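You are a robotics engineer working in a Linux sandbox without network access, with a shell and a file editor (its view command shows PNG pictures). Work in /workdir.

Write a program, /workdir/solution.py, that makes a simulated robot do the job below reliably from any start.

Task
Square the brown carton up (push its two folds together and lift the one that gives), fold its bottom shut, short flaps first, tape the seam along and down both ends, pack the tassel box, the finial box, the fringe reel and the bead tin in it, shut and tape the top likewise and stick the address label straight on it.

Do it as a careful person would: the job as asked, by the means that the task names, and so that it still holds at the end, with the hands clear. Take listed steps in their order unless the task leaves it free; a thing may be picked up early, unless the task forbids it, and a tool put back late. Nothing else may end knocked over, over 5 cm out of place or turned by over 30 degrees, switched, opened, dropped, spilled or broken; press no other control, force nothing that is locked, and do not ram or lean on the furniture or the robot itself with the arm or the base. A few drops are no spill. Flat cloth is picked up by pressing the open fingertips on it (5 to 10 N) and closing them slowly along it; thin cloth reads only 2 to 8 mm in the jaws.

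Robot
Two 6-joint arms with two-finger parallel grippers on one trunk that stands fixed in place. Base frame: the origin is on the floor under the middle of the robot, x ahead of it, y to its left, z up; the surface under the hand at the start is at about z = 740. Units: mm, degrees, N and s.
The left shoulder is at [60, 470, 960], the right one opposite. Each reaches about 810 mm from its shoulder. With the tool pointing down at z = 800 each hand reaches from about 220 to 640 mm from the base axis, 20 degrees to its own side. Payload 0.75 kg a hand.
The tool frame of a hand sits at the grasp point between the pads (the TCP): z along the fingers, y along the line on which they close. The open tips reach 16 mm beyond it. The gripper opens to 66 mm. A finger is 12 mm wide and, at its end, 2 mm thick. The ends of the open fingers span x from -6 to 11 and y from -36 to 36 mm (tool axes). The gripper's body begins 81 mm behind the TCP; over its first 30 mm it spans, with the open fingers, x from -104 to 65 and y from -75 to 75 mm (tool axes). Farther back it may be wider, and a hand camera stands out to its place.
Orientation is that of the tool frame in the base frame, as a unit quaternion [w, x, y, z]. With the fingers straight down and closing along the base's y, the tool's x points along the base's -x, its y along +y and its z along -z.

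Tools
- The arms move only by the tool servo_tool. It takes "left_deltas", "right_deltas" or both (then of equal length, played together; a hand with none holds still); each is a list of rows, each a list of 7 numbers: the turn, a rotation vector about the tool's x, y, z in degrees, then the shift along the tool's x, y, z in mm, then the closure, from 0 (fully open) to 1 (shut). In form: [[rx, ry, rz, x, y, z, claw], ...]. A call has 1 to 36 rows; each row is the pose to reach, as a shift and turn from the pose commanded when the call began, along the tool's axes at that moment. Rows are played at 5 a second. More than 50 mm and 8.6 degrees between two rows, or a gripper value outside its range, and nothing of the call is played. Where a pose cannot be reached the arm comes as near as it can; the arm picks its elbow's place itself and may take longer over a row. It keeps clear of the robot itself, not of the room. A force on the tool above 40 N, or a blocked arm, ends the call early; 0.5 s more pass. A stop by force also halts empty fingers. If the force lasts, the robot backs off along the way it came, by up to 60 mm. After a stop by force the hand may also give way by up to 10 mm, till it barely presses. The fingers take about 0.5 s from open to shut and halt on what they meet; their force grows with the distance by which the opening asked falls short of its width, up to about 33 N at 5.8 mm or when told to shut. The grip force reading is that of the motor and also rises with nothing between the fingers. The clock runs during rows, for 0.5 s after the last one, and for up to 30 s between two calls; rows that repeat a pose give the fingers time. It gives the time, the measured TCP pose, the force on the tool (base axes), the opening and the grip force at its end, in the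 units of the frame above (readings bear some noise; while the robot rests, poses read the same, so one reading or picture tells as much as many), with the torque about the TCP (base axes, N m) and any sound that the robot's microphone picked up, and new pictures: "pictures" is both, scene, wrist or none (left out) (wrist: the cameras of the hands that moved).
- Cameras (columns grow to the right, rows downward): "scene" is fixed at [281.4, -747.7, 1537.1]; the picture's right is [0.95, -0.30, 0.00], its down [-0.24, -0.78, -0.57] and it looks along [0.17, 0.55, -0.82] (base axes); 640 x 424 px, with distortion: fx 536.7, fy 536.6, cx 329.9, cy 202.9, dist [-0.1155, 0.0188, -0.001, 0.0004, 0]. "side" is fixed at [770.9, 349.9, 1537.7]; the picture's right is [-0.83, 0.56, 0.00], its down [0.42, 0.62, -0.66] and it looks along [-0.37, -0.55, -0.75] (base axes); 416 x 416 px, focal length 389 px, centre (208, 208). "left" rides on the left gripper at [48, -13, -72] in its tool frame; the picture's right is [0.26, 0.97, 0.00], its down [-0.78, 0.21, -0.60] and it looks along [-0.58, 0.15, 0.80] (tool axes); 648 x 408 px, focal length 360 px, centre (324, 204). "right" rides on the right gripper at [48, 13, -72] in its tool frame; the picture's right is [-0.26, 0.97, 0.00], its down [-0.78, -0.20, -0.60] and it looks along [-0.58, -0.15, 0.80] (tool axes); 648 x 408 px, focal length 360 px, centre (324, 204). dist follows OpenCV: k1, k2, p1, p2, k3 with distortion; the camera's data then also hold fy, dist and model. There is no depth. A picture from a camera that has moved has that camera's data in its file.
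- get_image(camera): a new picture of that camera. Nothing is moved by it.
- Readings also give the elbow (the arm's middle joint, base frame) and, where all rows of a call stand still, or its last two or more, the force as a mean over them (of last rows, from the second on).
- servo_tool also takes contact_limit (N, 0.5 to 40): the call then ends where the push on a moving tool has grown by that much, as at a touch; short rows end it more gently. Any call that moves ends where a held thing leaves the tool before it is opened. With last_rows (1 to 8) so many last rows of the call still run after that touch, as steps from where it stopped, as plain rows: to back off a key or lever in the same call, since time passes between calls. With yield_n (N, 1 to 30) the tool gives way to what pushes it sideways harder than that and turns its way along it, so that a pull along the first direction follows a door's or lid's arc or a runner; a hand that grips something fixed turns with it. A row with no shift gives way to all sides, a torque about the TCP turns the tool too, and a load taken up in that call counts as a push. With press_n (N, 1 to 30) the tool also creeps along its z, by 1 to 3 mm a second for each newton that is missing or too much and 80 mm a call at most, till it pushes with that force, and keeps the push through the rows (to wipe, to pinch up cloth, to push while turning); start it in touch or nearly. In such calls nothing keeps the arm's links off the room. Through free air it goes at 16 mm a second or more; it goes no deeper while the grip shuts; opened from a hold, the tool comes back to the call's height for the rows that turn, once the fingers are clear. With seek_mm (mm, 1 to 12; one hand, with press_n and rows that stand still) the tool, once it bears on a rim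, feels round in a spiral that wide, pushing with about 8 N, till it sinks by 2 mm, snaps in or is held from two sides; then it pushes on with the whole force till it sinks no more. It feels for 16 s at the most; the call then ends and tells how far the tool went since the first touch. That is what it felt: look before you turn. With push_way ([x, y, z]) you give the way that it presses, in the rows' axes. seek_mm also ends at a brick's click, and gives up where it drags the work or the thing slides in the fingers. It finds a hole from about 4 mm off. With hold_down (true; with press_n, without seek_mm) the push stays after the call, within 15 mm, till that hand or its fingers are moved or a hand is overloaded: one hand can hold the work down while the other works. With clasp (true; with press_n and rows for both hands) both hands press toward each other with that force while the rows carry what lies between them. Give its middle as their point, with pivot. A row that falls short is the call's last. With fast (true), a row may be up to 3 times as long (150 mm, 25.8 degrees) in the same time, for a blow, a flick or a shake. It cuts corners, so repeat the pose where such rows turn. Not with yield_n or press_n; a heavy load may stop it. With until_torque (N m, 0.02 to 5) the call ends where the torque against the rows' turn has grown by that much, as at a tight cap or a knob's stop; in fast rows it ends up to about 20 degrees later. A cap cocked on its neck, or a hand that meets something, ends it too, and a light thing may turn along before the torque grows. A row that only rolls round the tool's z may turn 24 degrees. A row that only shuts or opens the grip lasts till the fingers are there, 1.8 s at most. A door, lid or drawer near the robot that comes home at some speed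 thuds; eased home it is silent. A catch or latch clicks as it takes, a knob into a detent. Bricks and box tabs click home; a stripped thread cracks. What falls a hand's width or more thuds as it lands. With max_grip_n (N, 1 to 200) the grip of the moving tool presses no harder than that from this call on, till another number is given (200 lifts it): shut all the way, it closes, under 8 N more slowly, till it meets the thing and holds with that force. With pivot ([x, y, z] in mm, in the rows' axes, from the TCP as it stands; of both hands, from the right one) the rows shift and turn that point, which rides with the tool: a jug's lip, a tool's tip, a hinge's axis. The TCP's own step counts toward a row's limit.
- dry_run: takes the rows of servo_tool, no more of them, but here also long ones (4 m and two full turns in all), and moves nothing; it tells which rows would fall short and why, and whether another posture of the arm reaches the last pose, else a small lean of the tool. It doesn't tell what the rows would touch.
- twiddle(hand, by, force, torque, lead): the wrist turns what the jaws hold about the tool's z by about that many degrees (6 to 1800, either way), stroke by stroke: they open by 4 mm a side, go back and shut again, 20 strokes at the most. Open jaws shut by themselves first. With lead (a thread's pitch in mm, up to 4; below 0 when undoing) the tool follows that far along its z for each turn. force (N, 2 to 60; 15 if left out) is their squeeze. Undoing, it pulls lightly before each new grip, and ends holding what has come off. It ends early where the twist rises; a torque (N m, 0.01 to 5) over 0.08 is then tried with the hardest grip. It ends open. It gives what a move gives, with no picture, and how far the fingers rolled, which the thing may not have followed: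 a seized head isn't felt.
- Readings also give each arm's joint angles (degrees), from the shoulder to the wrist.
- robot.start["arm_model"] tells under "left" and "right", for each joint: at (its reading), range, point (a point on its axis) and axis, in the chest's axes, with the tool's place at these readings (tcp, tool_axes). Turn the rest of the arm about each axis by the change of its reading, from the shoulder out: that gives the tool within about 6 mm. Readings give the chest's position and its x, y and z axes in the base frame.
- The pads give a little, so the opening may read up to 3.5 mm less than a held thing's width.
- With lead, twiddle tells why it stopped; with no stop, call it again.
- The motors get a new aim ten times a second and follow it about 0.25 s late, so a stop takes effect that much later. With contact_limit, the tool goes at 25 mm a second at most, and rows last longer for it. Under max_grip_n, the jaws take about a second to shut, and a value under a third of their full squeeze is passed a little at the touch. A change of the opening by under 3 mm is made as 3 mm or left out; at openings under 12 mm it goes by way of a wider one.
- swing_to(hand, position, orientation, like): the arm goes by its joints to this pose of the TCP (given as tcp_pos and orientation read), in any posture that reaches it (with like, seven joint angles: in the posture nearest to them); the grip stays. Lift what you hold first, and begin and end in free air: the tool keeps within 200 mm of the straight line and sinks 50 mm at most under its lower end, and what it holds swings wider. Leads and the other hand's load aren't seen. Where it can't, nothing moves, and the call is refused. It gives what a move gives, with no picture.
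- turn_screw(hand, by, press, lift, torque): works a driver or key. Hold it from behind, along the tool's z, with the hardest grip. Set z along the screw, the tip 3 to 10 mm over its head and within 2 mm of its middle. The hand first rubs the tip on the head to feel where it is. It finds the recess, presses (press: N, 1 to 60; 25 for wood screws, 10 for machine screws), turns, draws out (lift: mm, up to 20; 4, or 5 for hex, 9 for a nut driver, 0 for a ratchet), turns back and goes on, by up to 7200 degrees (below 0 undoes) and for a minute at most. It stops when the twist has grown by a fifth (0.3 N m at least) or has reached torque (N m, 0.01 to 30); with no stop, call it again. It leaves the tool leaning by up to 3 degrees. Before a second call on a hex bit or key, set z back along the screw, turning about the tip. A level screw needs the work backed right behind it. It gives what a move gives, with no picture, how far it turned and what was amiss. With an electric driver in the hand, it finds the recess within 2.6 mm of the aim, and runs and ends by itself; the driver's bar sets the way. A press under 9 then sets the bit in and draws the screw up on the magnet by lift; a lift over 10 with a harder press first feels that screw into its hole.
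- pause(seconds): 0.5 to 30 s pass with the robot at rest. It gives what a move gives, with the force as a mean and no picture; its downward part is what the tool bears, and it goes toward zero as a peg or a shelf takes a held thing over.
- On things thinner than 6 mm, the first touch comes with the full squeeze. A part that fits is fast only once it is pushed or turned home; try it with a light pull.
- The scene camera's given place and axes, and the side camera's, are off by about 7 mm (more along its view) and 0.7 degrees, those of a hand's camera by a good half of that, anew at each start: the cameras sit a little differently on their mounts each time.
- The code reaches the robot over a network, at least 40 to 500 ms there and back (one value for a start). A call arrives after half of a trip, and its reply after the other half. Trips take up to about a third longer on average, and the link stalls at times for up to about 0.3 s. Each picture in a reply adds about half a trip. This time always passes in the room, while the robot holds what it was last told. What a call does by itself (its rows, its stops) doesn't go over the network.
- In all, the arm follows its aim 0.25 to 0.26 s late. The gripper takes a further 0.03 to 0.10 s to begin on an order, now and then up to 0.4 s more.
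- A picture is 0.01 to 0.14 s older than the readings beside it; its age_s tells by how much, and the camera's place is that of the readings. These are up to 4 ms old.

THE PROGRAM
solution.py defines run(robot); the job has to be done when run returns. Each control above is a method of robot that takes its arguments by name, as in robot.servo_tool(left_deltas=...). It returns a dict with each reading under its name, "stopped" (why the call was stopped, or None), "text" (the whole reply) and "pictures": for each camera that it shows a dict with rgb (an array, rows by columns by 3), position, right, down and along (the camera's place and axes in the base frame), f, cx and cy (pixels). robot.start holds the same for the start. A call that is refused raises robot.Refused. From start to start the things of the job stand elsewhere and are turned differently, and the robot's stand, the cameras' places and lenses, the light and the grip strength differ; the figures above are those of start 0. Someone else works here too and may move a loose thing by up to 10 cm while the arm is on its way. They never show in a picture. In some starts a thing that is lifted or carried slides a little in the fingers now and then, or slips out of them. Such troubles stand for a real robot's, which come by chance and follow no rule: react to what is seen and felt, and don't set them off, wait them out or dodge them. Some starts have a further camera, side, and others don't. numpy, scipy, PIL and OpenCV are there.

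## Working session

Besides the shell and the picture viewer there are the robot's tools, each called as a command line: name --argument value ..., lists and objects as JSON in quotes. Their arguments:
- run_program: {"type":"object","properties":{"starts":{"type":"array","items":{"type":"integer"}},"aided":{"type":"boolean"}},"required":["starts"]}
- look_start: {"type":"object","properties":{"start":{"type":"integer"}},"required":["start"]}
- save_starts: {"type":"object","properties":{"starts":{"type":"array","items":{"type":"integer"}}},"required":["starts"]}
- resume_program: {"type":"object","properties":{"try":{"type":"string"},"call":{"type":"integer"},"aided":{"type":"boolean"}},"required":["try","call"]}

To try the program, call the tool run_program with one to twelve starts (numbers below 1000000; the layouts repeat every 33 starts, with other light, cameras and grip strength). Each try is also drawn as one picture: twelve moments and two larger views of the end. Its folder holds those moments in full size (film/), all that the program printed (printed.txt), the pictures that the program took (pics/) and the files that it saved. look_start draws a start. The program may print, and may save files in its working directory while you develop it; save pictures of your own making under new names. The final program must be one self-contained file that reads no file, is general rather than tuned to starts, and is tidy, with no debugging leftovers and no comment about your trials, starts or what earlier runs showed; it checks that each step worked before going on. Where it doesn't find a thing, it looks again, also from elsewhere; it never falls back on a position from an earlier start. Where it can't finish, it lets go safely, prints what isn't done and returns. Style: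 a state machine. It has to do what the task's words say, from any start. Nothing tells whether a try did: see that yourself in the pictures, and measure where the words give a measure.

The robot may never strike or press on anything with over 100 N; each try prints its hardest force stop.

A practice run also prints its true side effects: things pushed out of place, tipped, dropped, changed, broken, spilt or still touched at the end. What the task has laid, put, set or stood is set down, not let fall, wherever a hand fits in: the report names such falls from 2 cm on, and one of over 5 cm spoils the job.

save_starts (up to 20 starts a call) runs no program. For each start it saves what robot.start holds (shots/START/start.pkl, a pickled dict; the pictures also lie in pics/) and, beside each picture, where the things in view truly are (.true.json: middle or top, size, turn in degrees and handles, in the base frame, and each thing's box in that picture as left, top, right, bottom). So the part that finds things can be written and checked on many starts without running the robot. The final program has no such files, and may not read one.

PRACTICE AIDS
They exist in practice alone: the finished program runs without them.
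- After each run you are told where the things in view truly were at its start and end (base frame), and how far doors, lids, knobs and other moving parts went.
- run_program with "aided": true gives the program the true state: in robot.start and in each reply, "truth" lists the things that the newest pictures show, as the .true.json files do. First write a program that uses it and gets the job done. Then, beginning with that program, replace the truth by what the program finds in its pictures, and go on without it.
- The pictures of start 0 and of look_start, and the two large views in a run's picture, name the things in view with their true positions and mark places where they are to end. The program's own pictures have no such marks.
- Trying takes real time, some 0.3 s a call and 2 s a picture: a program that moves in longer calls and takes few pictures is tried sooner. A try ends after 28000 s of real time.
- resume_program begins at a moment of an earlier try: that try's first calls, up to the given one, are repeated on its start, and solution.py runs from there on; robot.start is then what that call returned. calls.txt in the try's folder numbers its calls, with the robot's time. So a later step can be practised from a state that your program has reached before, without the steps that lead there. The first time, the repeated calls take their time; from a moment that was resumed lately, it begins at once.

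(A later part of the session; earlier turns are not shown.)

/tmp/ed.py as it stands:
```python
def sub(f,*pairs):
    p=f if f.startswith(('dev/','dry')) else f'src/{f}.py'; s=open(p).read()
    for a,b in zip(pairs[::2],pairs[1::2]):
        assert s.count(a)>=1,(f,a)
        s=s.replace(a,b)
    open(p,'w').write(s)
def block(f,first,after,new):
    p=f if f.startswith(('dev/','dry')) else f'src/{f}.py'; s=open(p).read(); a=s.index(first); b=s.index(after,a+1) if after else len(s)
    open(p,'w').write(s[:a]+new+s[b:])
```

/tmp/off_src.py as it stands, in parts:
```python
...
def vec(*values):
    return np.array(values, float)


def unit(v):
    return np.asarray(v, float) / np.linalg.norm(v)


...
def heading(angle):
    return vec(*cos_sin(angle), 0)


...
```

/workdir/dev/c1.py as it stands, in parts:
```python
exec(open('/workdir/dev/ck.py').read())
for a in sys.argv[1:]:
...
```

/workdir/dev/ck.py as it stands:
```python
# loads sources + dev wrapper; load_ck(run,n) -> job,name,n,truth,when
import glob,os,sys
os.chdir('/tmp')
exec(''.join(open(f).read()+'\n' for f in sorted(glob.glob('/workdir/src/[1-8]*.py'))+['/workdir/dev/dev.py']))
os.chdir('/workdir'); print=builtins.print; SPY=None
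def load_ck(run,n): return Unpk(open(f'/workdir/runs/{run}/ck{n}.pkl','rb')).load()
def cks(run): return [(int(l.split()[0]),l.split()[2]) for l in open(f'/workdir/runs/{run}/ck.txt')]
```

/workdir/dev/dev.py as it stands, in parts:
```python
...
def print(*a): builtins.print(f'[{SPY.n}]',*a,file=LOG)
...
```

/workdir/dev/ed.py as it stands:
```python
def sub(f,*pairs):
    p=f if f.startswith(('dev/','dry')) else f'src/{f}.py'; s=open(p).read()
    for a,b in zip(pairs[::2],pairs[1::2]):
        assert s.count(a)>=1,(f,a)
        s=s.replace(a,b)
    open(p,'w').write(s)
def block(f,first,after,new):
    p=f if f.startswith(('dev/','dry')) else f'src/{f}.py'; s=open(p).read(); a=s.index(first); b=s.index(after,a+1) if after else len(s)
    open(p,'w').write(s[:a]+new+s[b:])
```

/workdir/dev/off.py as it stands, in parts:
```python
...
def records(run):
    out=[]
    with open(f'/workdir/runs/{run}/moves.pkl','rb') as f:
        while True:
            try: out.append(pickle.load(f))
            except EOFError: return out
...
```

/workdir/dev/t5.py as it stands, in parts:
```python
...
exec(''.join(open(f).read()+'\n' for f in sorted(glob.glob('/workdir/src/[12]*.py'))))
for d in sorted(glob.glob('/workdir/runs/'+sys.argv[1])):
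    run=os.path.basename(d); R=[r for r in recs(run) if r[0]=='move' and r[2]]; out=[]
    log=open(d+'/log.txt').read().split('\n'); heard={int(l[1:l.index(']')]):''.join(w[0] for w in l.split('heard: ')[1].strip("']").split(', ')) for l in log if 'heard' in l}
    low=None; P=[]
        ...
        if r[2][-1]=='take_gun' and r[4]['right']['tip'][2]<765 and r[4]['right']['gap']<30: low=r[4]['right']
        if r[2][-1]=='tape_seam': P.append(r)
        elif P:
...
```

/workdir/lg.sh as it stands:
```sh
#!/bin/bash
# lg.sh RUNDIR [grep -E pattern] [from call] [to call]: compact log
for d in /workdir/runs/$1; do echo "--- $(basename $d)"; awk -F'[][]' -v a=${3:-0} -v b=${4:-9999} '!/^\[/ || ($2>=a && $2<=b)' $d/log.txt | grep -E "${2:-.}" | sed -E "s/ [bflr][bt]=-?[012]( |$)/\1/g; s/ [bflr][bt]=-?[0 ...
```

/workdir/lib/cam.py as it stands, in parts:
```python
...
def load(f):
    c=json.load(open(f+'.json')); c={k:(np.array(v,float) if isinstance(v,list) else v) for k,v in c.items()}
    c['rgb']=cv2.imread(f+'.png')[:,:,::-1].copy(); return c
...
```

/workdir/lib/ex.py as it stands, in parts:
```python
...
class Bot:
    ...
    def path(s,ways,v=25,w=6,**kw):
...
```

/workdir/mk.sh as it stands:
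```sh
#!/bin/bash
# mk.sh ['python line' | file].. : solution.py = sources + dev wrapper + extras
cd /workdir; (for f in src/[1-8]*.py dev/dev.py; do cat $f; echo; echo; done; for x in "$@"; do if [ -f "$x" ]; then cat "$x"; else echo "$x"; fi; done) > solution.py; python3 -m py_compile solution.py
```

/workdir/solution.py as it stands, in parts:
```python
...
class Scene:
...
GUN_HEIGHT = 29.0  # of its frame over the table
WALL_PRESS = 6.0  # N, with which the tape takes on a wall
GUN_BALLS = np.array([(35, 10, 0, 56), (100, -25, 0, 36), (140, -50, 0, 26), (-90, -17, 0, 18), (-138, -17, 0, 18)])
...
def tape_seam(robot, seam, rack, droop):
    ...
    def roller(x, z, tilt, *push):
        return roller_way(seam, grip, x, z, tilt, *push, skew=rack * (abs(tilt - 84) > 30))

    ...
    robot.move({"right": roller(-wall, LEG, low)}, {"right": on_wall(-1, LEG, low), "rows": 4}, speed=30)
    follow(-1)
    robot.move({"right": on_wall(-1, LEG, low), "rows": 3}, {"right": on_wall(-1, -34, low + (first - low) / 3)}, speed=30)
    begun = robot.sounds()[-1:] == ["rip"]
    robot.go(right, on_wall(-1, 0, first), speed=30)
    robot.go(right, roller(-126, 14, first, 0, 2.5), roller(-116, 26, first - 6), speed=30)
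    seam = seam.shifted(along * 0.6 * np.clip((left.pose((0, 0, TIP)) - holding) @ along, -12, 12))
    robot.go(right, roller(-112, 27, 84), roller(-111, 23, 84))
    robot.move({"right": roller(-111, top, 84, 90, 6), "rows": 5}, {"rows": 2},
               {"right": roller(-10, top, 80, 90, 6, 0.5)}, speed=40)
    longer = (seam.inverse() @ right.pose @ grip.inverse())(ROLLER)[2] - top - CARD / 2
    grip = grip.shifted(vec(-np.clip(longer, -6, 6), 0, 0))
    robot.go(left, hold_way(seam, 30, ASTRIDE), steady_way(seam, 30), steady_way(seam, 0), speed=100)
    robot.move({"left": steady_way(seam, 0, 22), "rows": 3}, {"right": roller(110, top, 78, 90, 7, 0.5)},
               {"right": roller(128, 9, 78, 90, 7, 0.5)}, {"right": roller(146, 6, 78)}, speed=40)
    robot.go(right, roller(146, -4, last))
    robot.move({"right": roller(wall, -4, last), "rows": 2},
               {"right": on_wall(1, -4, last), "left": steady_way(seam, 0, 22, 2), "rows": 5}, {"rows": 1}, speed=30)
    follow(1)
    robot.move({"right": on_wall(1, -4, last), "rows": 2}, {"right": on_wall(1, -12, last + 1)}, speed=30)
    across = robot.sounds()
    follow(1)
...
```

View /workdir/v/a.png

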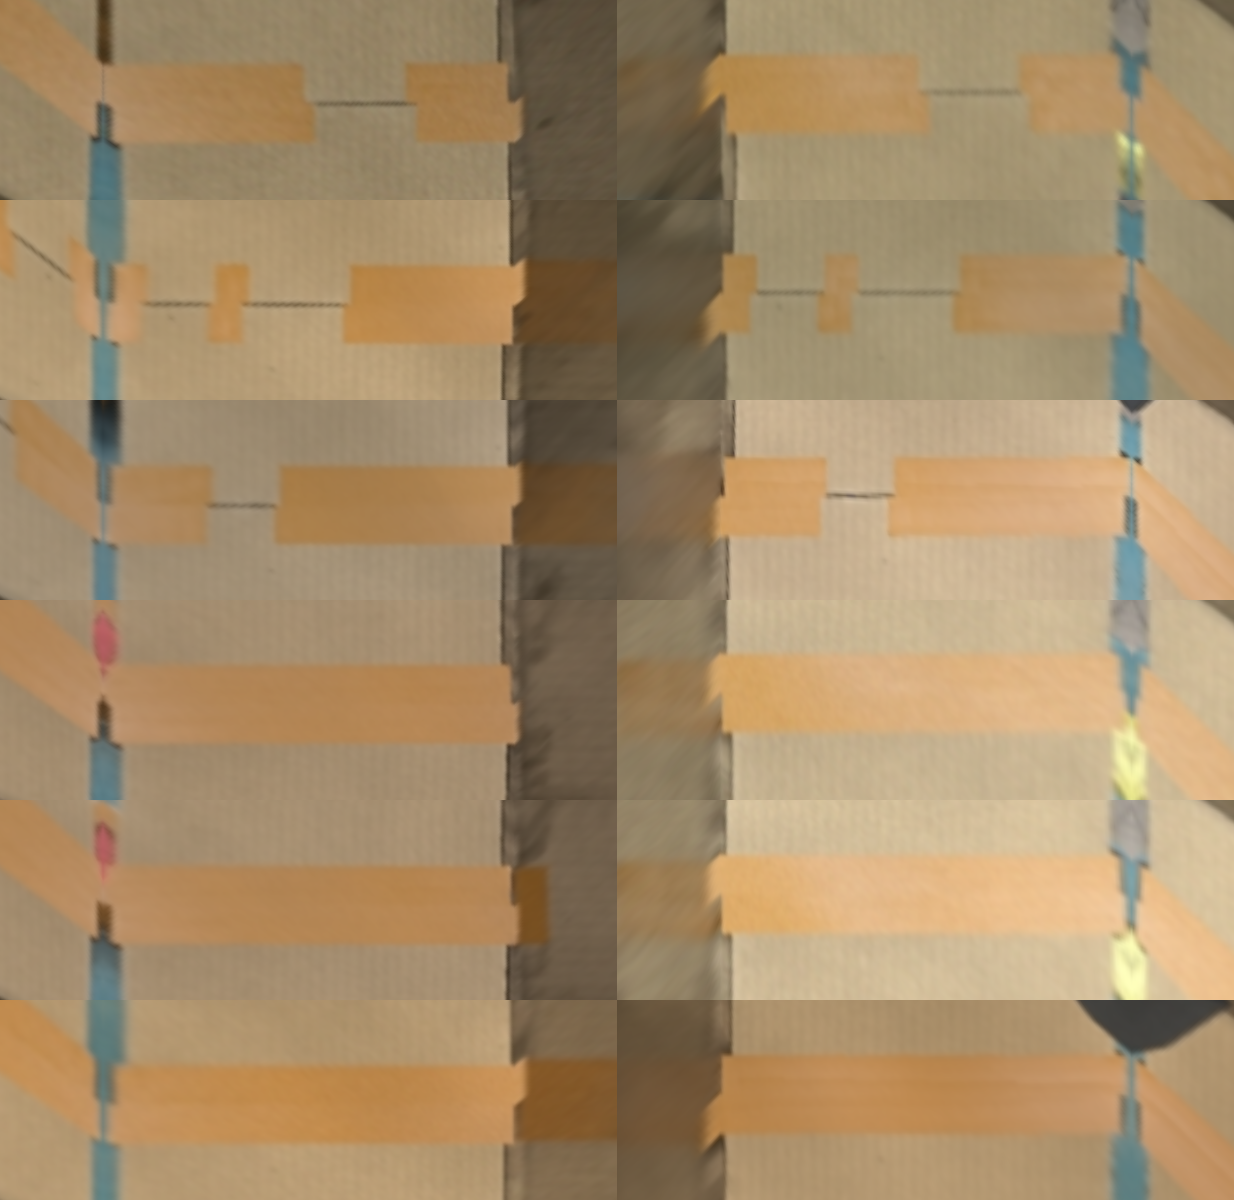

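```bash
cd /workdir && cat dev/t5.py; cat > dev/t6.py <<'E'
# t6.py glob: per tape pass, lag of the roller in the seam's axes after each move
exec(open('/workdir/dev/ck.py').read())
sys.path.insert(0,'/workdir'); 
for d in sorted(glob.glob('/workdir/runs/'+sys.argv[1])):
    run=os.path.basename(d); R=[]; f=open(d+'/moves.pkl','rb')
    while True:
        try: R.append(pickle.load(f))
        except EOFError: break
    log=open(d+'/log.txt').read().split('\n')
    ends=[(int(l[1:l.index(']')]),l.split()[-1]) for l in log if ' tape_seam True' in l or ' tape_seam False' in l]
    for n,ok in ends:
        M=[r for r in R if r[0]=='move' and r[2] and r[2][-1]=='tape_seam' and n-24<r[1]<=n]
        M=M[-14:]
        a=unit((M[7][4]['right']['tip']-M[5][4]['right']['tip'])*vec(1,1,0)) if 0 else heading(135)
        print(run[9:],n,ok[0],' '.join(f"{r[4]['right']['lag']@a:.0f}/{r[4]['right']['lag'][2]:.0f}" for r in M[:-1]),'| turn',' '.join(f"{M[k][4]['right']['turn'][2]:.1f}" for k in (1,9,10,11)), ' '.join(f"{M[k][4]['right']['turn']@a:.1f}" for k in (5,)))
E
python3 dev/t6.py '071_*'
```

```text
import sys,os; sys.path.insert(0,'/workdir'); from mv import *
exec(''.join(open(f).read()+'\n' for f in sorted(glob.glob('/workdir/src/[12]*.py'))))
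for d in sorted(glob.glob('/workdir/runs/'+sys.argv[1])):
    run=os.path.basename(d); R=[r for r in recs(run) if r[0]=='move' and r[2]]; out=[]
    log=open(d+'/log.txt').read().split('\n'); heard={int(l[1:l.index(']')]):''.join(w[0] for w in l.split('heard: ')[1].strip("']").split(', ')) for l in log if 'heard' in l}
    low=None; P=[]
    for r in R+[('move',0,('x',))]:
        if r[2][-1]=='take_gun' and r[4]['right']['tip'][2]<765 and r[4]['right']['gap']<30: low=r[4]['right']
        if r[2][-1]=='tape_seam': P.append(r)
        elif P:
            Q=rot_z(-135); W=[p for p in P if abs((Q@p[4]['right']['push'])[0])>4]; T=[p for p in P if p[4]['right']['push'][2]<-4]
            out.append(f"z{low['tip'][2]:.1f}/{low['lag'][2]:.0f} "+' '.join(f"{(Q@p[4]['right']['lag'])[0]:.0f}{heard.get(p[1],'')}" for p in W)+(f" top{T[0][4]['right']['lag'][2]:.0f}" if T else "")); P=[]
    print(run[9:],' | '.join(out[:int(sys.argv[2])]))
15 204 F 1/-2 4/0 3/-1 1/-4 3/-4 1/-0 1/0 1/-1 2/0 -1/-2 -2/0 -3/2 -4/2 | turn 0.1 -0.0 0.1 -0.4 0.0
15 259 T 1/-3 5/2 4/1 2/-4 1/-3 1/0 1/0 1/-2 3/-2 0/-3 -4/3 -3/1 -4/-0 | turn 0.5 -0.0 -0.8 -0.1 0.0
15 433 T 2/-3 5/2 4/2 -0/-3 -1/-4 1/-3 2/-4 -1/-1 1/1 -0/-2 -3/3 -3/0 -4/1 | turn 0.2 0.2 -0.3 -0.2 0.5
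16 175 T 3/-2 3/-1 3/0 0/-4 2/-3 0/-2 1/-1 1/-3 0/0 0/-2 -3/1 -2/2 -3/2 | turn 0.3 0.2 0.0 -0.0 0.3
16 349 T 3/-2 3/0 7/6 1/-2 3/-4 4/-3 4/-3 -0/-3 0/1 0/-3 -2/4 -3/0 -3/0 | turn 0.3 0.2 -0.3 0.2 0.3
17 154 T 4/-3 4/1 6/6 -0/-3 1/-3 2/-4 1/-3 0/-2 1/1 0/0 -2/2 -3/2 -4/2 | turn 0.5 0.1 -0.1 -0.2 0.8
17 326 F 3/-2 4/0 8/6 1/-3 2/-4 2/-4 3/-3 0/-2 1/-0 2/-2 -2/5 -3/2 -3/3 | turn 0.3 0.4 -0.2 0.1 0.6
17 379 T 3/-3 4/1 9/8 2/-4 1/-4 3/-4 2/-4 0/-1 2/0 1/-2 -2/5 -2/2 -3/2 | turn 0.4 0.3 -0.1 -0.0 0.7
19 151 T 1/-3 4/0 3/-2 -6/-3 -2/-2 2/2 3/3 -3/-1 -0/1 -2/-1 -3/3 -4/1 -3/2 | turn 0.1 -0.2 -0.4 -0.5 -0.3
19 322 F 2/-3 5/1 4/1 0/-3 -1/-1 3/-4 4/-4 -2/-2 -1/0 -2/-1 -2/2 -4/1 -5/2 | turn 0.2 -0.1 0.0 -0.2 0.4
19 373 T 2/-2 5/3 5/0 -0/-3 -1/-4 3/-4 3/-3 -2/-1 1/-1 -1/0 -2/3 -3/3 -4/2 | turn 0.1 0.2 -0.2 0.0 0.5
2 174 T 3/-2 5/2 4/1 -0/-3 2/-4 -0/-1 1/0 1/-1 1/-1 -2/-0 -3/3 -4/1 -4/2 | turn 0.4 -0.1 -0.1 -0.4 0.4
2 346 T 4/-1 5/0 3/1 0/-3 1/-3 1/-2 2/-2 0/-2 1/-1 -2/-2 -2/-1 -5/-0 -4/1 | turn 0.5 -0.0 0.1 0.0 0.5
20 166 T -1/-4 3/0 3/-0 -1/-3 2/-3 2/1 2/-0 1/-3 2/-1 -2/-2 -3/2 -3/2 -4/1 | turn 0.2 -0.0 -0.1 -0.2 -0.0
20 342 T 1/-1 3/1 3/1 0/-2 1/-4 0/-2 1/-2 -0/-2 1/-0 -1/-2 -3/0 -3/0 -4/2 | turn 0.4 -0.1 -0.3 -0.1 0.3
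22 221 T 4/-2 4/-0 3/-0 -0/-3 0/-3 0/-1 2/0 -1/-2 3/-1 0/-1 -3/6 -2/1 -4/3 | turn 0.4 0.1 -0.2 -0.3 0.2
22 395 T 4/-3 4/1 4/0 1/-3 2/-4 0/-2 1/-1 -1/-2 2/-1 0/-1 -2/3 -3/1 -4/2 | turn 0.5 0.2 0.1 0.1 0.2
4 185 T 2/-4 4/-0 2/-0 0/-3 -0/-3 0/-1 1/-0 -0/-1 1/-1 -1/-3 -2/0 -3/0 -3/1 | turn 0.3 0.1 -0.0 -0.3 0.2
4 373 T 3/-2 3/1 2/2 -1/-4 2/-4 -2/-3 -1/-2 0/-3 1/-1 -0/-1 -3/4 -2/3 -4/1 | turn 0.3 0.3 0.1 0.3 0.4
7 243 F 3/-3 7/1 6/0 0/-3 0/-3 -0/-2 0/-2 -2/-1 2/-1 -3/-2 -3/0 -6/1 -7/1 | turn 0.5 -0.2 -0.1 -0.3 0.0
7 298 F 4/-3 7/0 6/-1 1/-4 3/-5 1/-0 1/1 -0/-3 -0/-1 -2/-4 -3/1 -5/1 -6/-0 | turn 0.6 -0.2 -0.3 -0.4 -0.3
7 353 T 4/-2 6/1 6/1 0/-4 1/-4 -0/-3 0/-3 -0/-3 2/-0 -3/-0 -2/1 -6/-0 -6/-0 | turn 0.3 -0.4 -0.3 -0.4 0.4
7 531 T 3/-2 6/1 5/0 2/-3 1/-4 -1/-2 0/-2 1/-2 1/1 -5/-3 -4/-0 -5/0 -4/0 | turn 0.6 -0.2 -0.3 -0.3 0.0
8 185 T 1/-1 5/1 4/-0 -1/-2 -0/-3 -2/1 -1/1 -1/-4 1/-0 -2/-1 -2/4 -2/2 -2/2 | turn 0.5 -0.1 0.0 0.1 -0.4
8 359 T 0/-5 4/1 3/-0 1/-4 0/-3 -1/-0 -0/-0 -1/-3 1/0 -1/-0 -3/4 -3/2 -4/2 | turn 0.2 -0.1 -0.0 0.1 -0.0
```

```bash
cd /workdir && sed -n 120,200p dev/dev.py; for r in 15 17 19 7; do echo $r $(grep -E ' tape ' runs/071_start$r/ck.txt | tr '\n' ';'); done
```

```text
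        r=f(robot,*a)
        if CFG['peek']:
            if opening: robot.set_gap(robot.left,OPENING)
            snap(robot,robot.right); snap(robot,robot.left); print('   extra shot after',fn)
        return r
    globals()[fn]=g
for _f in 'take_gun feel_handle return_gun hover_over_gun look_from hold_down'.split(): traced(None,_f)
for _f in 'hover pick put'.split(): traced(Hold,_f)
class Stop(Exception): pass
def told(fn):
    f=globals()[fn]
    def g(*a):
        r=f(*a); print('   ',fn,r); return r
    globals()[fn]=g
told('is_shut'); told('tape_share'); told('fold_short_flaps'); told('tape_seam'); told('feel_handle'); told('show_label')
def stated(name):
    f=getattr(Job,name)
    def g(s):
        print(f'== {name} {s.end} t={SPY.t:.0f}')
        if CFG['stop']==(name,s.end): raise Stop
        Pk(open(f'ck{SPY.n}.pkl','wb')).dump((s,name,SPY.n,SPY.truth,SPY.when)); builtins.print(SPY.n,SPY.t,name,file=open('ck.txt','a'))
        return f(s)
    g.__name__=name; setattr(Job,name,g)
_names=[n for n in Job.__dict__]
for _n in _names[_names.index('survey'):]:
    if callable(getattr(Job,_n)) and not _n.startswith('_'): stated(_n)
def run(robot):
    global SPY
    SPY=Spy(robot)
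    try:
        if robot.start.get('time',1)>0.5:
            C=[]
            for l in open('/workdir/dev/resume.txt'):
                r,n=l.split(); C+=[(abs(float(x.split()[1])-SPY.t),r,n) for x in open(f'/workdir/runs/{r}/ck.txt') if x.split()[0]==n]
            _,r,n=min(C); CFG['side']=bool(glob.glob(f'/workdir/runs/{r}/pics/*side.png'))
            job,name,SPY.n,SPY.truth,SPY.when=Unpk(open(f'/workdir/runs/{r}/ck{n}.pkl','rb')).load(); print('resumed',r,n)
            for k,v in Job(type('L',(),{'start':pickle.load(open('/workdir/shots/0/start.pkl','rb'))})).__dict__.items(): job.__dict__.setdefault(k,v)
            if 'experiment' in globals(): return experiment(job)
            if CFG.get('relook'): job.doubts=job.doubts or [job.scene['carton'].look]
            job.survey=getattr(job,CFG.get('state',name))
        else: job=Job(SPY)
        job.run()
        print(f'END t={SPY.t:.0f}',say_carton(SPY.truth))
    except Stop: print('STOPPED')
    except Exception: print('CRASH',traceback.format_exc()[-900:])
15
17
19
7
```

```bash
cd /workdir && for r in 15 17 19 7; do echo $r $(grep -E ' tape$' runs/071_start$r/ck.txt | tr '\n' ';'); done; cat src/40_carton.py
```

```text
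15 165 363.2 tape;219 498.1 tape;391 893.8 tape;
17 115 249.9 tape;285 611.9 tape;340 733.8 tape;
19 113 242.0 tape;283 597.9 tape;336 717.5 tape;
7 125 275.5 tape;152 322.0 tape;203 427.5 tape;258 554.6 tape;313 678.6 tape;489 1049.1 tape;
# ---------------------------------------------------------------- handling the carton
# The seam's frame: origin amid the upper opening at the long flaps' hinges, x along the seam, z up.

CLASP = 12.0  # N
CREASE = 9.0  # N at the fingertips that fold a long flap
HOLDING, ASTRIDE = 23.0, 42.0  # N and mm between the fingers that hold both long flaps down
SPRUNG = 50.0  # degrees at which a long flap comes to rest once it has been folded
BOTTOM_SEAM = Pose(-LONG_HINGE * UP, rot_x(180))  # in the carton's frame
TURNING_HEIGHT = 955.0  # of its middle, so that the flaps swing clear of the label's feeder
CRADLE = 22.0  # degrees from the carton's length at which a hand meets a corner


def seam_of(stance):
    return Pose(stance[:3] + LONG_HINGE * UP, rot_z(stance[3]))


def raised(way, by):
    return Way(way.pose.shifted(by * UP), gap=way.gap)


def drag_carton(robot, start, stops):
    """Presses on the flat carton and draws it over the table, from its place by these others; turning it takes both hands."""
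    def leg(place, height, push=0.0):
        spot = (-200 if turning else (LENGTH - FLAT_LENGTH) / 2, 0, height)
        ways = {"right": Way(on_table(*place) @ tip_at(spot, aim(30 - start[2], 0)), OPENING, -push * UP),
                "left": stop_way(on_table(*place), -30, height - 3, push)}
        return {name: ways[name] for name in HANDS if turning or name == "right"}

    left, end = robot.left, stops[-1]
    q = left.best_track([stop_way(on_table(*start), -30).pose])[0]
    turning = abs(end[2] - start[2]) > 3 and min(left.room(q), robot.clearance(left, q, leave_out=("carton", "table"))) > 5
    robot.travel(**{name: [leg(place, height)[name] for place, height in ((start, 60), (start, 10), (end, 10))] for name in leg(start, 0)})
    robot.move(leg(start, 11), leg(start, 9, 9), *(leg(stop, 9, 9) for stop in stops), leg(end, 14), speed=60, spin=15)
    robot.move(leg(end, 70))


def stop_way(place, out=0.0, height=0.0, down=0.0, push=0.0):
    """The left hand as a stop at the lying carton's left fold."""
    return Way(tip_at(place((LENGTH / 2 + 2 + out, 0, 3 + height)), aim(-85, 38, -90)), 0, -down * UP - push * place.R[:, 0])


def fold_point(angle, inset, up):
    """A point by the lying carton's right fold, with the wall at an angle."""
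    c, s = cos_sin(angle)
    return vec(inset - LENGTH / 2 - WIDTH * c, 0, WIDTH * s + up - 2)


def start_folds(robot, place, wall, force):
    """Pushes the folds together and lifts the right one, till the creases have given.

    Only a push that goes through the creases opens them, so the left fingertip
    stands on the table and the right fingers are rocked as they push.
    """
    def fold(angle, inset=0.0, lean=0.0, push=0.0, up=0.0):
        return Way(place @ tip_at(fold_point(angle, inset - 4, up), aim(0, lean, 90)), 0, push * place.R[:, 0])

    right = robot.right
    rising = [fold(angle, np.interp(angle, (20, 80), (0, 12)), -5, np.interp(angle, (20, 30, 50), (force, 13, 5)), -4)
              for angle in range(22, 83, 5)]
    robot.travel(left=[stop_way(place, 20, 60), stop_way(place)], right=[fold(wall, -20, 5, up=60), fold(wall), *rising])
    robot.move({"left": stop_way(place, 11, 16), "right": fold(wall, -20, 5, up=16), "speed": 90},
               {"left": stop_way(place, 6), "right": fold(wall, -18, 5)}, {"left": stop_way(place)},
               {"left": stop_way(place, down=12), "rows": 3}, {"right": fold(wall, 4, 6)},
               {"left": stop_way(place, 0, 0, 12, 0.85 * force), "right": fold(wall, 0, 6, force), "rows": 5}, speed=40)
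    robot.go(right, fold(wall + 7, 0, 6, force), fold(wall + 11, 0, -11, force), fold(wall + 14, 0, 2, force), speed=30, spin=12)
    robot.move({"right": rising[0]}, {"left": stop_way(place, 0, 0, 12, 4), "right": rising[1]},
               *({"right": way} for way in rising[2:6]), speed=60)
    given = (right.aimed.p - right.pose.p) @ place.R[:, 0] < 15
    back = rising[6:] + rising[:4:-1] if given else rising[4::-1] + [fold(wall)]
    robot.go(right, *(Way(way.pose) for way in back), speed=100)
    robot.move({"left": stop_way(place, 8, 15), "right": Way(right.aimed.shifted(-50 * given * place.R[:, 0] - 10 * place.R[:, 0]))},
               {"left": stop_way(place, 30, 80), "right": Way(fold(wall, -20, up=150).pose)}, speed=100)


def square_carton(robot, place, wall):
    """Takes the right fold between the fingertips and lifts it well past upright, as the creases spring back."""
    def fold(angle, inset, up, lean=25.0, push=0.0):
        axes = aim(0, lean, 90)
        return Way(place @ tip_at(fold_point(angle, inset, up) + 30 * np.sign(axes[2, 1]) * axes[:, 1], axes), 60, -push * UP)

    left, right = robot.left, robot.right
    lifting = [fold(angle, 12, -4) for angle in np.linspace(wall + 4, 92, 14)]
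    over = [fold(92, 8, -10, 10, 10), *(fold(angle, 8, 3, 3, 10) for angle in (100, 108, 116, 124, 131))]
    robot.travel(left=[stop_way(place, 20, 60), stop_way(place)], right=[fold(wall, -20, 60), *lifting, *over])
    robot.move({"left": stop_way(place, 11, 16), "right": fold(wall, -20, 16), "speed": 90},
               {"left": stop_way(place, 8), "right": fold(wall, -16, -5)},
               {"left": stop_way(place, 2), "right": fold(wall, 0, -5)},
               {"left": stop_way(place, 2, 0, 6), "right": fold(wall, 10, -5)}, speed=40)
    robot.go(right, *lifting[:2], speed=40)
    robot.go(right, *lifting[2:], over[0], speed=90)
    robot.go(left, stop_way(place, 8, 8), stop_way(place, 60, 30), stop_way(place, 100, 150))
    robot.go(right, *over[1:], speed=70)
    robot.go(right, *(over[-1].pose.shifted(place.R @ step) for step in ((-5, 0, 0), (-70, 0, 50), (-110, 0, 100))), speed=80)


def carry_carton(robot, start, end, height, way, styles, force, wide=25.0):
    """Takes the carton between both hands from one stance to the other; each hand holds in the style that suits it."""
    def worth(arm, style):
        track = arm.best_track([way(arm, carton, 0, *style) for carton in (first, *between[::2], last)])
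        free = min(robot.clearance(arm, q, leave_out=("carton",)) for q in track)
        measures = vec(arm.track_room(track), 0.7 * free, np.abs(track[:, 4]).min() - 5)
        return min(*measures, 15) + np.minimum(measures, 40).sum() / 100

    def both(carton, push=0.0, out=0.0, **pace):
        poses = {name: way(arm, carton, out, *chosen[name]) for name, arm in robot.arms.items()}
        across = unit(poses["right"]((0, 0, TIP)) - poses["left"]((0, 0, TIP)))
        return {"left": Way(poses["left"], OPENING, push * across), "right": Way(poses["right"], OPENING, -push * across), **pace}

    first, last = pose_of(start), pose_of(end)
    count = int(np.max(np.abs(end - start) / (14, 14, np.inf, 5.5, 5.5))) + 2
    between = [pose_of(vec(x, y, height, yaw, roll)) for x, y, _, yaw, roll in np.linspace(start, end, count)]
    chosen = {name: max(styles, key=lambda style: worth(arm, style)) for name, arm in robot.arms.items()}
    carrying = [both(carton, force) for carton in between]
    robot.travel(**{name: [leg[name] for leg in (both(first, out=wide), *carrying, both(last))] for name in HANDS})
    robot.move(both(first, speed=40), both(first, force, rows=3), both(between[0], force, speed=80), *carrying[1:],
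               both(last.shifted(min(height - end[2], 15) * UP), force, speed=100), both(last, force, speed=30),
               both(last, rows=3), both(last, out=25, speed=50))


def turn_carton(robot, start, end, twists, spot, wide=25.0):
    """Clasps the carton at a spot (y, z) of its end walls, lifts it and turns it about its length.

    Only fingers that are nearly square to the wall bear on their rubber; the twists are about the carton's x.
    """
    def way(arm, carton, out, roll, twist):
        point = (-arm.side * (LENGTH / 2 + CARD + 1 + out), *spot)
        downward = (carton.R @ rot_x(twist))[2, 2]
        return carton @ tip_at(point, rot_x(twist) @ aim(90 - 90 * arm.side, 90 - 12 * downward, roll))

    carry_carton(robot, start, end, TURNING_HEIGHT, way, list(product((0, 180), twists)), CLASP, wide)


def slide_carton(robot, start, end):
    """Cradles two opposite corners of the standing carton between open fingers and slides it over the table."""
    def way(arm, carton, out, pitch, roll):
        hand = Pose(carton.p + 28 * UP, rot_z(carton.yaw + 90 + 90 * arm.side))
        c, s = cos_sin(CRADLE)
        corner = vec(LENGTH / 2 + CARD, -WIDTH / 2 - CARD, 0)
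        point = corner + OPENING / 2 * vec(-s, c, 0) + (out + 6 * cos_sin(pitch)[1]) * heading(-CRADLE)
        return hand @ tip_at(point, aim(180 - CRADLE, 90 - pitch, roll))

    carry_carton(robot, start, end, start[2], way, list(product((15, 24, 32, 38), (0, 180))), 3)


def flap_way(seam, inward, angle, radius, axes, off, gap, push=0.0, along=0.0):
    """Fingertips on the outside of the flap that folds towards the azimuth `inward` of the seam's frame."""
    n = heading(inward)
    hinge = -n * LENGTH / 2 + (SHORT_HINGE - LONG_HINGE) * UP if inward % 180 == 0 else -n * WIDTH / 2
    c, s = cos_sin(angle)
    outward = s * UP - c * n
    point = hinge + radius * (s * n + c * UP) + (CARD + off) * outward + vec(along, 0, 0)
    return Way(seam @ tip_at(point, axes), gap=gap, push=-push * seam.R @ outward)


def fold_short_flaps(robot, seam, limp, across):
    """Bends both short flaps right down inside, so that they spring back to about level; tells whether they gave.

    A limp carton would shear away between slippery fingers, so these then start square to the flaps, on their rubber.
    The hands only just pass between the long flaps; they keep `across` from the middle.
    """
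    def both(angle, off=None, push=1.0):
        lean = np.interp(angle, (0, 57, 90, 170), (92 if limp else 35, 35, 30, 1))
        off = np.interp(angle, (0, 60, 170), (0 if limp else 3, 3, 4)) if off is None else off
        push *= np.interp(angle, (0, 25), (0, 6))
        return {"left": flap_way(seam @ Pose((0, across, 0)), 180, angle, 50, aim(180, lean), off, 60, push),
                "right": flap_way(seam @ Pose((0, across, 0)), 0, angle, 50, aim(0, lean, 180), off, 60, push)}

    above = {name: raised(way, 75) for name, way in both(0, 35).items()}
    down = [both(angle) for angle in (*range(0, 166, 15), 170)]
    robot.travel(**{name: [above[name], *(leg[name] for leg in down)] for name in HANDS})
    robot.move(both(0, 20))
    robot.move(*down, {"rows": 3}, speed=50, spin=20)
    bent = all(arm.lag[2] < 12 for arm in robot.arms.values())
    robot.move(*(both(angle, push=0) for angle in range(150, 59, -15)),
               {name: raised(way, 80) for name, way in both(60).items()}, speed=90)
    return bent


def long_way(seam, name, angle, radius=62, push=0.0, off=4.0):
    """The left hand works on the far long flap, the right hand on the near one, where it makes room at last."""
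    if name == "left":
        return flap_way(seam, 90, angle, radius, aim(152, 50), off, 0, push, 45)
    return flap_way(seam, -90, angle, radius, aim(-50, 55), off, 0, push, np.interp(angle, (50, 90), (45, -5)))


def hold_way(seam, height, gap, push=0.0, across=0.0):
    """The left fingertips astride the seam, on both long flaps."""
    return Way(seam @ tip_at((50, across, height + 7), aim(180, 40)), gap=gap, push=-push * UP)


def fold_long_flaps(robot, seam, rests):
    """Each hand folds a long flap from its angle of rest, while the other one backs the carton up at the wall across.

    The angles of rest are brought up to date. Then the left hand alone holds both flaps down.
    """
    def both(name, angle, off=4.0):
        other = HANDS[name == "left"]
        push = CREASE * np.clip((angle - rests[name]) / 20, 0, 1)
        return {name: long_way(seam, name, angle, 62, push, off), other: long_way(seam, other, 0, -8, push * cos_sin(angle)[0], off)}

    def fold(name):
        robot.move(*(both(name, angle) for angle in (0, 10, 20, 35, 50, 65, 78, 90)), speed=40)
        if robot.arms[name].lag[2] > 12:
            raise Trouble("a long flap does not fold")
        rests[name] = SPRUNG

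    left = robot.left
    above = {name: long_way(seam, name, 0, 125, off=25) for name in HANDS}
    work = [both(name, angle) for name in HANDS for angle in (0, 45, 90)]
    robot.travel(left=[above["left"], *(leg["left"] for leg in work), hold_way(seam, 0, ASTRIDE)],
                 right=[above["right"], *(leg["right"] for leg in work)])
    robot.move(both("left", 0, 15), speed=120)
    fold("left")
    robot.move({"left": long_way(seam, "left", 70, push=4)}, {"left": long_way(seam, "left", 45)},
               {"left": long_way(seam, "left", 15, 50, off=12), "right": long_way(seam, "right", 0, 0, off=15)},
               both("right", 0, 15), speed=90)
    fold("right")
    robot.go(left, long_way(seam, "left", 0, 0, off=15), long_way(seam, "left", 0, 85, off=15), hold_way(seam, 75, OPENING, 0, -12), speed=110)
    robot.go(left, hold_way(seam, 45, OPENING, 0, -10), hold_way(seam, 20, 54, 5, 2), hold_way(seam, 0, ASTRIDE, 10, 9), speed=50)
    right = long_way(seam, "right", 90)
    robot.move({"left": hold_way(seam, 0, ASTRIDE, HOLDING, 9), "right": right, "rows": 4},
               {"right": Way(right.pose.shifted(seam.R @ vec(-60, 50, 100)))})
    if left.lag[2] > 12:
        raise Trouble("the long flaps do not stay down")


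def hold_down(robot, seam):
    """Sets the left fingertips on the carton that is already shut."""
    robot.travel(left=[hold_way(seam, 70, ASTRIDE), hold_way(seam, 0, ASTRIDE)])
    robot.move({"left": hold_way(seam, 0, ASTRIDE)}, {"left": hold_way(seam, 0, ASTRIDE, HOLDING), "rows": 4}, speed=60)


def is_shut(shot, seam):
    """Shut flaps are evenly bright, while those that have sprung up leave a dark gap."""
    face = np.stack(np.meshgrid(np.arange(-105.0, -20, 3), np.arange(-70.0, 70), CARD), -1)[:, :, 0]
    across = np.median(shot.colours(shot.project(seam(face))).mean(2), axis=1)
    across = np.median(sliding_window_view(across, 11), axis=1)
    return across.min() > 0.55 * np.median(across)
```

```bash
cd /workdir && python3 - <<'E'
exec(open('dev/ed.py').read())
sub('50_tape','WALL_PRESS = 6.0  # N, with which the tape takes on a wall','WALL_PRESS, TOP_PRESS = 6.0, 9.5  # N, with which the tape takes',
 'roller(-111, top, 84, 90, 6), "rows": 5}','roller(-111, top, 84, 90, TOP_PRESS), "rows": 5}',
 'roller(-10, top, 80, 90, 6, 0.5)','roller(-10, top, 80, 90, TOP_PRESS, 0.5)',
 '{"right": roller(110, top, 78, 90, 7, 0.5)}','{"right": roller(110, top, 78, 90, TOP_PRESS, 0.5)}')
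s=open('dev/dev.py').read()
s=s.replace("if CFG['stop']==(name,s.end): raise Stop","if CFG['stop'] in ((name,s.end),name): raise Stop")
open('dev/dev.py','w').write(s)
E
printf '071_start17 285\n071_start19 283\n071_start15 165\n' > dev/resume.txt; ./mk.sh "CFG['stop']='put_gun_back'"; tail -2 solution.py
```

```text
CFG['stop']='put_gun_back'
```

resume_program --try "071_start17" --call 285 --aided true

```text
start 17: the program ran to its end; ended at 699 s after 41 calls; force stops 0; side effects: order gun is still touched; picture: runs/072_start17/film.png
truly, at the start (base frame, mm): brown carton middle [425.0, -108.0, 742.0], turned -88.0 degrees; tassel box middle [306.0, 80.0, 755.0], turned -57.0 degrees; brown carton inside top [381.0, -110.0, 828.0], turned -88.0 degrees; finial box middle [469.0, 182.0, 757.0], turned -80.0 degrees; fringe reel middle [482.0, 82.0, 759.0], turned 108.0 degrees; bead tin middle [311.0, 283.0, 757.0], turned -62.0 degrees; address label middle [579.0, 127.0, 815.0], turned -79.0 degrees; brown carton back bottom flap middle [338.0, -281.0, 752.0], turned to 0.0 degrees (shut 90.0, open 0.0); brown carton back wall middle [432.0, -278.0, 752.0], turned to 178.0 degrees (shut 90.0, open 0.0); brown carton front bottom flap middle [332.0, -112.0, 742.0], turned to 0.0 degrees (shut 90.0, open 0.0); brown carton left bottom flap middle [334.0, -76.0, 749.0], turned to 0.0 degrees (shut 90.0, open 0.0); brown carton left wall middle [424.0, -73.0, 749.0], turned to 2.0 degrees (shut 90.0, open 0.0); brown carton right bottom flap middle [344.0, -316.0, 745.0], turned to -0.0 degrees (shut 90.0, open 0.0); brown carton right wall middle [434.0, -313.0, 745.0], turned to 2.0 degrees (shut 90.0, open 0.0); brown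 carton back top flap middle [526.0, -274.0, 752.0], turned to 0.0 degrees (shut 90.0, open 0.0); brown carton front top flap middle [519.0, -104.0, 742.0], turned to 0.0 degrees (shut 90.0, open 0.0)
truly, at the end (base frame, mm): brown carton middle [456.0, -94.0, 792.0], turned -43.0 degrees; finial box middle [368.0, -184.0, 764.0], turned -44.0 degrees; fringe reel middle [424.0, -125.0, 796.0], turned 83.0 degrees; bead tin middle [370.0, -185.0, 799.0], turned -121.0 degrees; address label middle [579.0, 127.0, 815.0], turned -79.0 degrees; red tape gun middle [436.0, -200.0, 1127.0], turned -77.0 degrees; brown carton left top flap middle [337.0, -103.0, 838.0], turned to 91.4 degrees (shut 90.0, open 0.0); brown carton front top flap middle [426.0, -125.0, 843.0], turned to 90.3 degrees (shut 90.0, open 0.0); brown carton left wall middle [306.0, -72.0, 792.0], turned to 91.4 degrees (shut 90.0, open 0.0); brown carton back top flap middle [363.0, -186.0, 843.0], turned to 90.3 degrees (shut 90.0, open 0.0); brown carton right top flap middle [453.0, -209.0, 839.0], turned to 90.4 degrees (shut 90.0, open 0.0); brown carton back wall middle [334.0, -218.0, 792.0], turned to 88.6 degrees (shut 90.0, open 0.0); brown carton right wall middle [484.0, -239.0, 792.0], turned to 91.4 degrees (shut 90.0, open 0.0); label feeder middle [605.0, 132.0, 777.0], turned -79.0 degrees; leaflet middle [802.0, -177.0, 873.0], turned -93.0 degrees
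truly, parts that move: brown carton back bottom flap turns from 90 (shut) to 0 (open) degrees: 0 at the start, 0 to 90.3 on the way, 90 at the end; brown carton back wall turns from 90 (shut) to 0 (open) degrees: 178 at the start, 45 to 178 on the way, 88.6 at the end; brown carton front bottom flap turns from 90 (shut) to 0 (open) degrees: 0 at the start, 0 to 90.3 on the way, 90 at the end; brown carton left bottom flap turns from 90 (shut) to 0 (open) degrees: 0 at the start, 0 to 167.4 on the way, 89.7 at the end; brown carton left wall turns from 90 (shut) to 0 (open) degrees: 2 at the start, 2 to 135 on the way, 91.4 at the end; brown carton right bottom flap turns from 90 (shut) to 0 (open) degrees: -0 at the start, -0 to 159 on the way, 89.9 at the end; brown carton right wall turns from 90 (shut) to 0 (open) degrees: 2 at the start, 2 to 135 on the way, 91.4 at the end; brown carton back top flap turns from 90 (shut) to 0 (open) degrees: 0 at the start, -3.3 to 90.3 on the way, 90.3 at the end
```

resume_program --try "071_start19" --call 283 --aided true

```text
start 19: the program ran to its end; ended at 683 s after 39 calls; force stops 0; side effects: order gun is still touched; picture: runs/073_start19/film.png
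truly, at the start (base frame, mm): brown carton middle [414.0, -144.0, 742.0], turned -70.0 degrees; tassel box middle [308.0, 151.0, 755.0], turned 73.0 degrees; brown carton inside top [373.0, -159.0, 828.0], turned -70.0 degrees; finial box middle [297.0, 273.0, 757.0], turned 95.0 degrees; fringe reel middle [405.0, 111.0, 759.0], turned 97.0 degrees; bead tin middle [456.0, 207.0, 757.0], turned -106.0 degrees; address label middle [568.0, 132.0, 815.0], turned -107.0 degrees; brown carton left bottom flap middle [318.0, -141.0, 749.0], turned to 0.0 degrees (shut 90.0, open 0.0); brown carton front bottom flap middle [326.0, -176.0, 742.0], turned to 0.0 degrees (shut 90.0, open 0.0); brown carton left wall middle [402.0, -111.0, 749.0], turned to 2.0 degrees (shut 90.0, open 0.0); label feeder middle [593.0, 124.0, 777.0], turned -107.0 degrees; brown carton left top flap middle [487.0, -80.0, 749.0], turned to 0.0 degrees (shut 90.0, open 0.0); brown carton back bottom flap middle [384.0, -335.0, 752.0], turned to 0.0 degrees (shut 90.0, open 0.0); brown carton back wall middle [473.0, -303.0, 752.0], turned to 178.0 degrees (shut 90.0, open 0.0); brown carton front top flap middle [503.0, -111.0, 742.0], turned to 0.0 degrees (shut 90.0, open 0.0); brown carton back top flap middle [561.0, -271.0, 752.0], turned to 0.0 degrees (shut 90.0, open 0.0)
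truly, at the end (base frame, mm): brown carton middle [447.0, -103.0, 792.0], turned -44.0 degrees; tassel box middle [412.0, -139.0, 762.0], turned 133.0 degrees; finial box middle [360.0, -193.0, 763.0], turned 134.0 degrees; fringe reel middle [409.0, -141.0, 796.0], turned 95.0 degrees; bead tin middle [349.0, -201.0, 797.0], turned -113.0 degrees; address label middle [568.0, 132.0, 815.0], turned -107.0 degrees; red tape gun middle [429.0, -210.0, 1127.0], turned -61.0 degrees; brown carton left top flap middle [328.0, -110.0, 838.0], turned to 91.1 degrees (shut 90.0, open 0.0); brown carton front top flap middle [416.0, -134.0, 843.0], turned to 90.3 degrees (shut 90.0, open 0.0); brown carton left wall middle [297.0, -79.0, 792.0], turned to 91.1 degrees (shut 90.0, open 0.0); brown carton back top flap middle [353.0, -194.0, 843.0], turned to 90.3 degrees (shut 90.0, open 0.0); brown carton back wall middle [323.0, -225.0, 792.0], turned to 88.9 degrees (shut 90.0, open 0.0); label feeder middle [593.0, 124.0, 777.0], turned -107.0 degrees; leaflet middle [782.0, -199.0, 873.0], turned -85.0 degrees
truly, parts that move: brown carton left bottom flap turns from 90 (shut) to 0 (open) degrees: 0 at the start, 0 to 167.6 on the way, 89.7 at the end; brown carton front bottom flap turns from 90 (shut) to 0 (open) degrees: 0 at the start, -0.7 to 90.3 on the way, 90 at the end; brown carton left wall turns from 90 (shut) to 0 (open) degrees: 2 at the start, 2 to 135 on the way, 91.1 at the end; brown carton left top flap turns from 90 (shut) to 0 (open) degrees: 0 at the start, 0 to 167.2 on the way, 91.1 at the end; brown carton back bottom flap turns from 90 (shut) to 0 (open) degrees: 0 at the start, -1 to 90.3 on the way, 90 at the end; brown carton back wall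 turns from 90 (shut) to 0 (open) degrees: 178 at the start, 45 to 178 on the way, 88.9 at the end; brown carton front top flap turns from 90 (shut) to 0 (open) degrees: 0 at the start, -0.1 to 90.3 on the way, 90.3 at the end; brown carton back top flap turns from 90 (shut) to 0 (open) degrees: 0 at the start, -4.2 to 90.3 on the way, 90.3 at the end
```

resume_program --try "071_start15" --call 165 --aided true

```text
start 15: the program ran to its end; ended at 458 s after 39 calls; force stops 0; side effects: order gun is still touched; picture: runs/074_start15/film.png
truly, at the start (base frame, mm): tassel box middle [286.0, 13.0, 755.0], turned 88.0 degrees; brown carton inside top [472.0, -206.0, 828.0], turned -85.0 degrees; finial box middle [379.0, 65.0, 757.0], turned 19.0 degrees; fringe reel middle [445.0, -21.0, 759.0], turned -8.0 degrees; bead tin middle [445.0, 197.0, 757.0], turned -27.0 degrees; address label middle [573.0, 32.0, 815.0], turned -83.0 degrees; brown carton left bottom flap middle [424.0, -175.0, 749.0], turned to 0.0 degrees (shut 90.0, open 0.0); label feeder middle [599.0, 35.0, 777.0], turned -83.0 degrees; brown carton front bottom flap middle [423.0, -210.0, 742.0], turned to 0.0 degrees (shut 90.0, open 0.0); brown carton back bottom flap middle [437.0, -379.0, 752.0], turned to 0.0 degrees (shut 90.0, open 0.0); brown carton left wall middle [513.0, -167.0, 749.0], turned to 2.0 degrees (shut 90.0, open 0.0); brown carton right bottom flap middle [444.0, -414.0, 745.0], turned to -0.0 degrees (shut 90.0, open 0.0); brown carton back wall middle [531.0, -372.0, 752.0], turned to 178.0 degrees (shut 90.0, open 0.0); brown carton right wall middle [534.0, -407.0, 745.0], turned to 2.0 degrees (shut 90.0, open 0.0); brown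 carton left top flap middle [603.0, -160.0, 749.0], turned to 0.0 degrees (shut 90.0, open 0.0); brown carton front top flap middle [610.0, -194.0, 742.0], turned to 0.0 degrees (shut 90.0, open 0.0)
truly, at the end (base frame, mm): brown carton middle [333.0, -229.0, 876.0], turned -43.0 degrees; tassel box middle [391.0, 279.0, 755.0], turned 150.0 degrees; brown carton inside top [392.0, -165.0, 921.0], turned -43.0 degrees; finial box middle [343.0, 199.0, 757.0], turned -45.0 degrees; fringe reel middle [475.0, 119.0, 759.0], turned 7.0 degrees; bead tin middle [445.0, 197.0, 757.0], turned -27.0 degrees; address label middle [573.0, 32.0, 815.0], turned -83.0 degrees; red tape gun middle [428.0, -209.0, 1211.0], turned -57.0 degrees; brown carton left bottom flap middle [333.0, -109.0, 922.0], turned to 92.0 degrees (shut 90.0, open 0.0); brown carton back bottom flap middle [417.0, -129.0, 927.0], turned to 90.3 degrees (shut 90.0, open 0.0); brown carton left wall middle [300.0, -80.0, 876.0], turned to 92.1 degrees (shut 90.0, open 0.0); brown carton back wall middle [446.0, -97.0, 876.0], turned to 87.9 degrees (shut 90.0, open 0.0); brown carton front bottom flap middle [362.0, -197.0, 927.0], turned to 90.2 degrees (shut 90.0, open 0.0); brown carton right bottom flap middle [446.0, -218.0, 923.0], turned to 90.4 degrees (shut 90.0, open 0.0); brown carton left top flap middle [300.0, -80.0, 787.0], turned to -0.0 degrees (shut 90.0, open 0.0); brown carton right wall middle [479.0, -246.0, 876.0], turned to 92.1 degrees (shut 90.0, open 0.0)
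truly, parts that move: brown carton left bottom flap turns from 90 (shut) to 0 (open) degrees: 0 at the start, 0 to 167.8 on the way, 92 at the end; brown carton front bottom flap turns from 90 (shut) to 0 (open) degrees: 0 at the start, 0 to 90.3 on the way, 90.2 at the end; brown carton back bottom flap turns from 90 (shut) to 0 (open) degrees: 0 at the start, 0 to 90.3 on the way, 90.3 at the end; brown carton left wall turns from 90 (shut) to 0 (open) degrees: 2 at the start, 2 to 135 on the way, 92.1 at the end; brown carton right bottom flap turns from 90 (shut) to 0 (open) degrees: -0 at the start, -0 to 158.8 on the way, 90.4 at the end; brown carton back wall turns from 90 (shut) to 0 (open) degrees: 178 at the start, 45 to 178 on the way, 87.9 at the end; brown carton right wall turns from 90 (shut) to 0 (open) degrees: 2 at the start, 2 to 135 on the way, 92.1 at the end; brown carton left top flap turns from 90 (shut) to 0 (open) degrees: 0 at the start, 0 to 0 on the way, -0 at the end
```

```bash
cd /workdir; for r in 072_start17 073_start19 074_start15; do ./lg.sh $r 'heard|tape_seam' | sed 's/! tape_seam heard://' | tr '\n' ';'; echo; done; python3 dev/t6.py '07[234]_*'
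```

```text
--- 072_start17;311  rip;312  rip;313  rip;316  rip rip;318  rip rip rip;320  rip;322  rip;323  rip;324  snap;326 after tape_seam: top 395 -156 137 bt=90 ft=90 lt=91 lw=91 rt=90;326 tape_seam True;
--- 073_start19;307  rip;308  snap rip;309  rip;312  rip rip rip;314  rip rip rip;316  rip;318  rip;320  snap;322 after tape_seam: top 386 -164 136 bt=90 ft=90 lt=91 lw=91;322 tape_seam True;
--- 074_start15;190  rip;191  rip;192  rip;194  rip rip rip;196  rip rip rip;198  rip;200  rip;201  rip;202  snap;204 after tape_seam: bottom 390 -164 137 bb=90 fb=90 lb=92 lw=92 rb=90;204 tape_seam True;
17 326 T 3/-3 4/-1 9/6 1/-4 3/-4 -0/-4 0/-4 -0/-2 1/0 1/-1 -2/3 -3/1 -3/1 | turn 0.5 0.2 0.1 -0.2 0.6
19 322 T 3/-3 3/3 4/4 -0/-3 -1/-3 2/-4 2/-4 -1/-2 -0/-1 -2/-1 -2/0 -3/0 -4/2 | turn -0.2 -0.0 0.1 -0.1 0.4
15 204 T 2/-1 4/1 3/-0 1/-4 3/-4 1/-1 1/-1 1/-2 3/-1 -1/-2 -3/1 -3/0 -4/1 | turn 0.2 0.0 -0.4 -0.4 0.1
```

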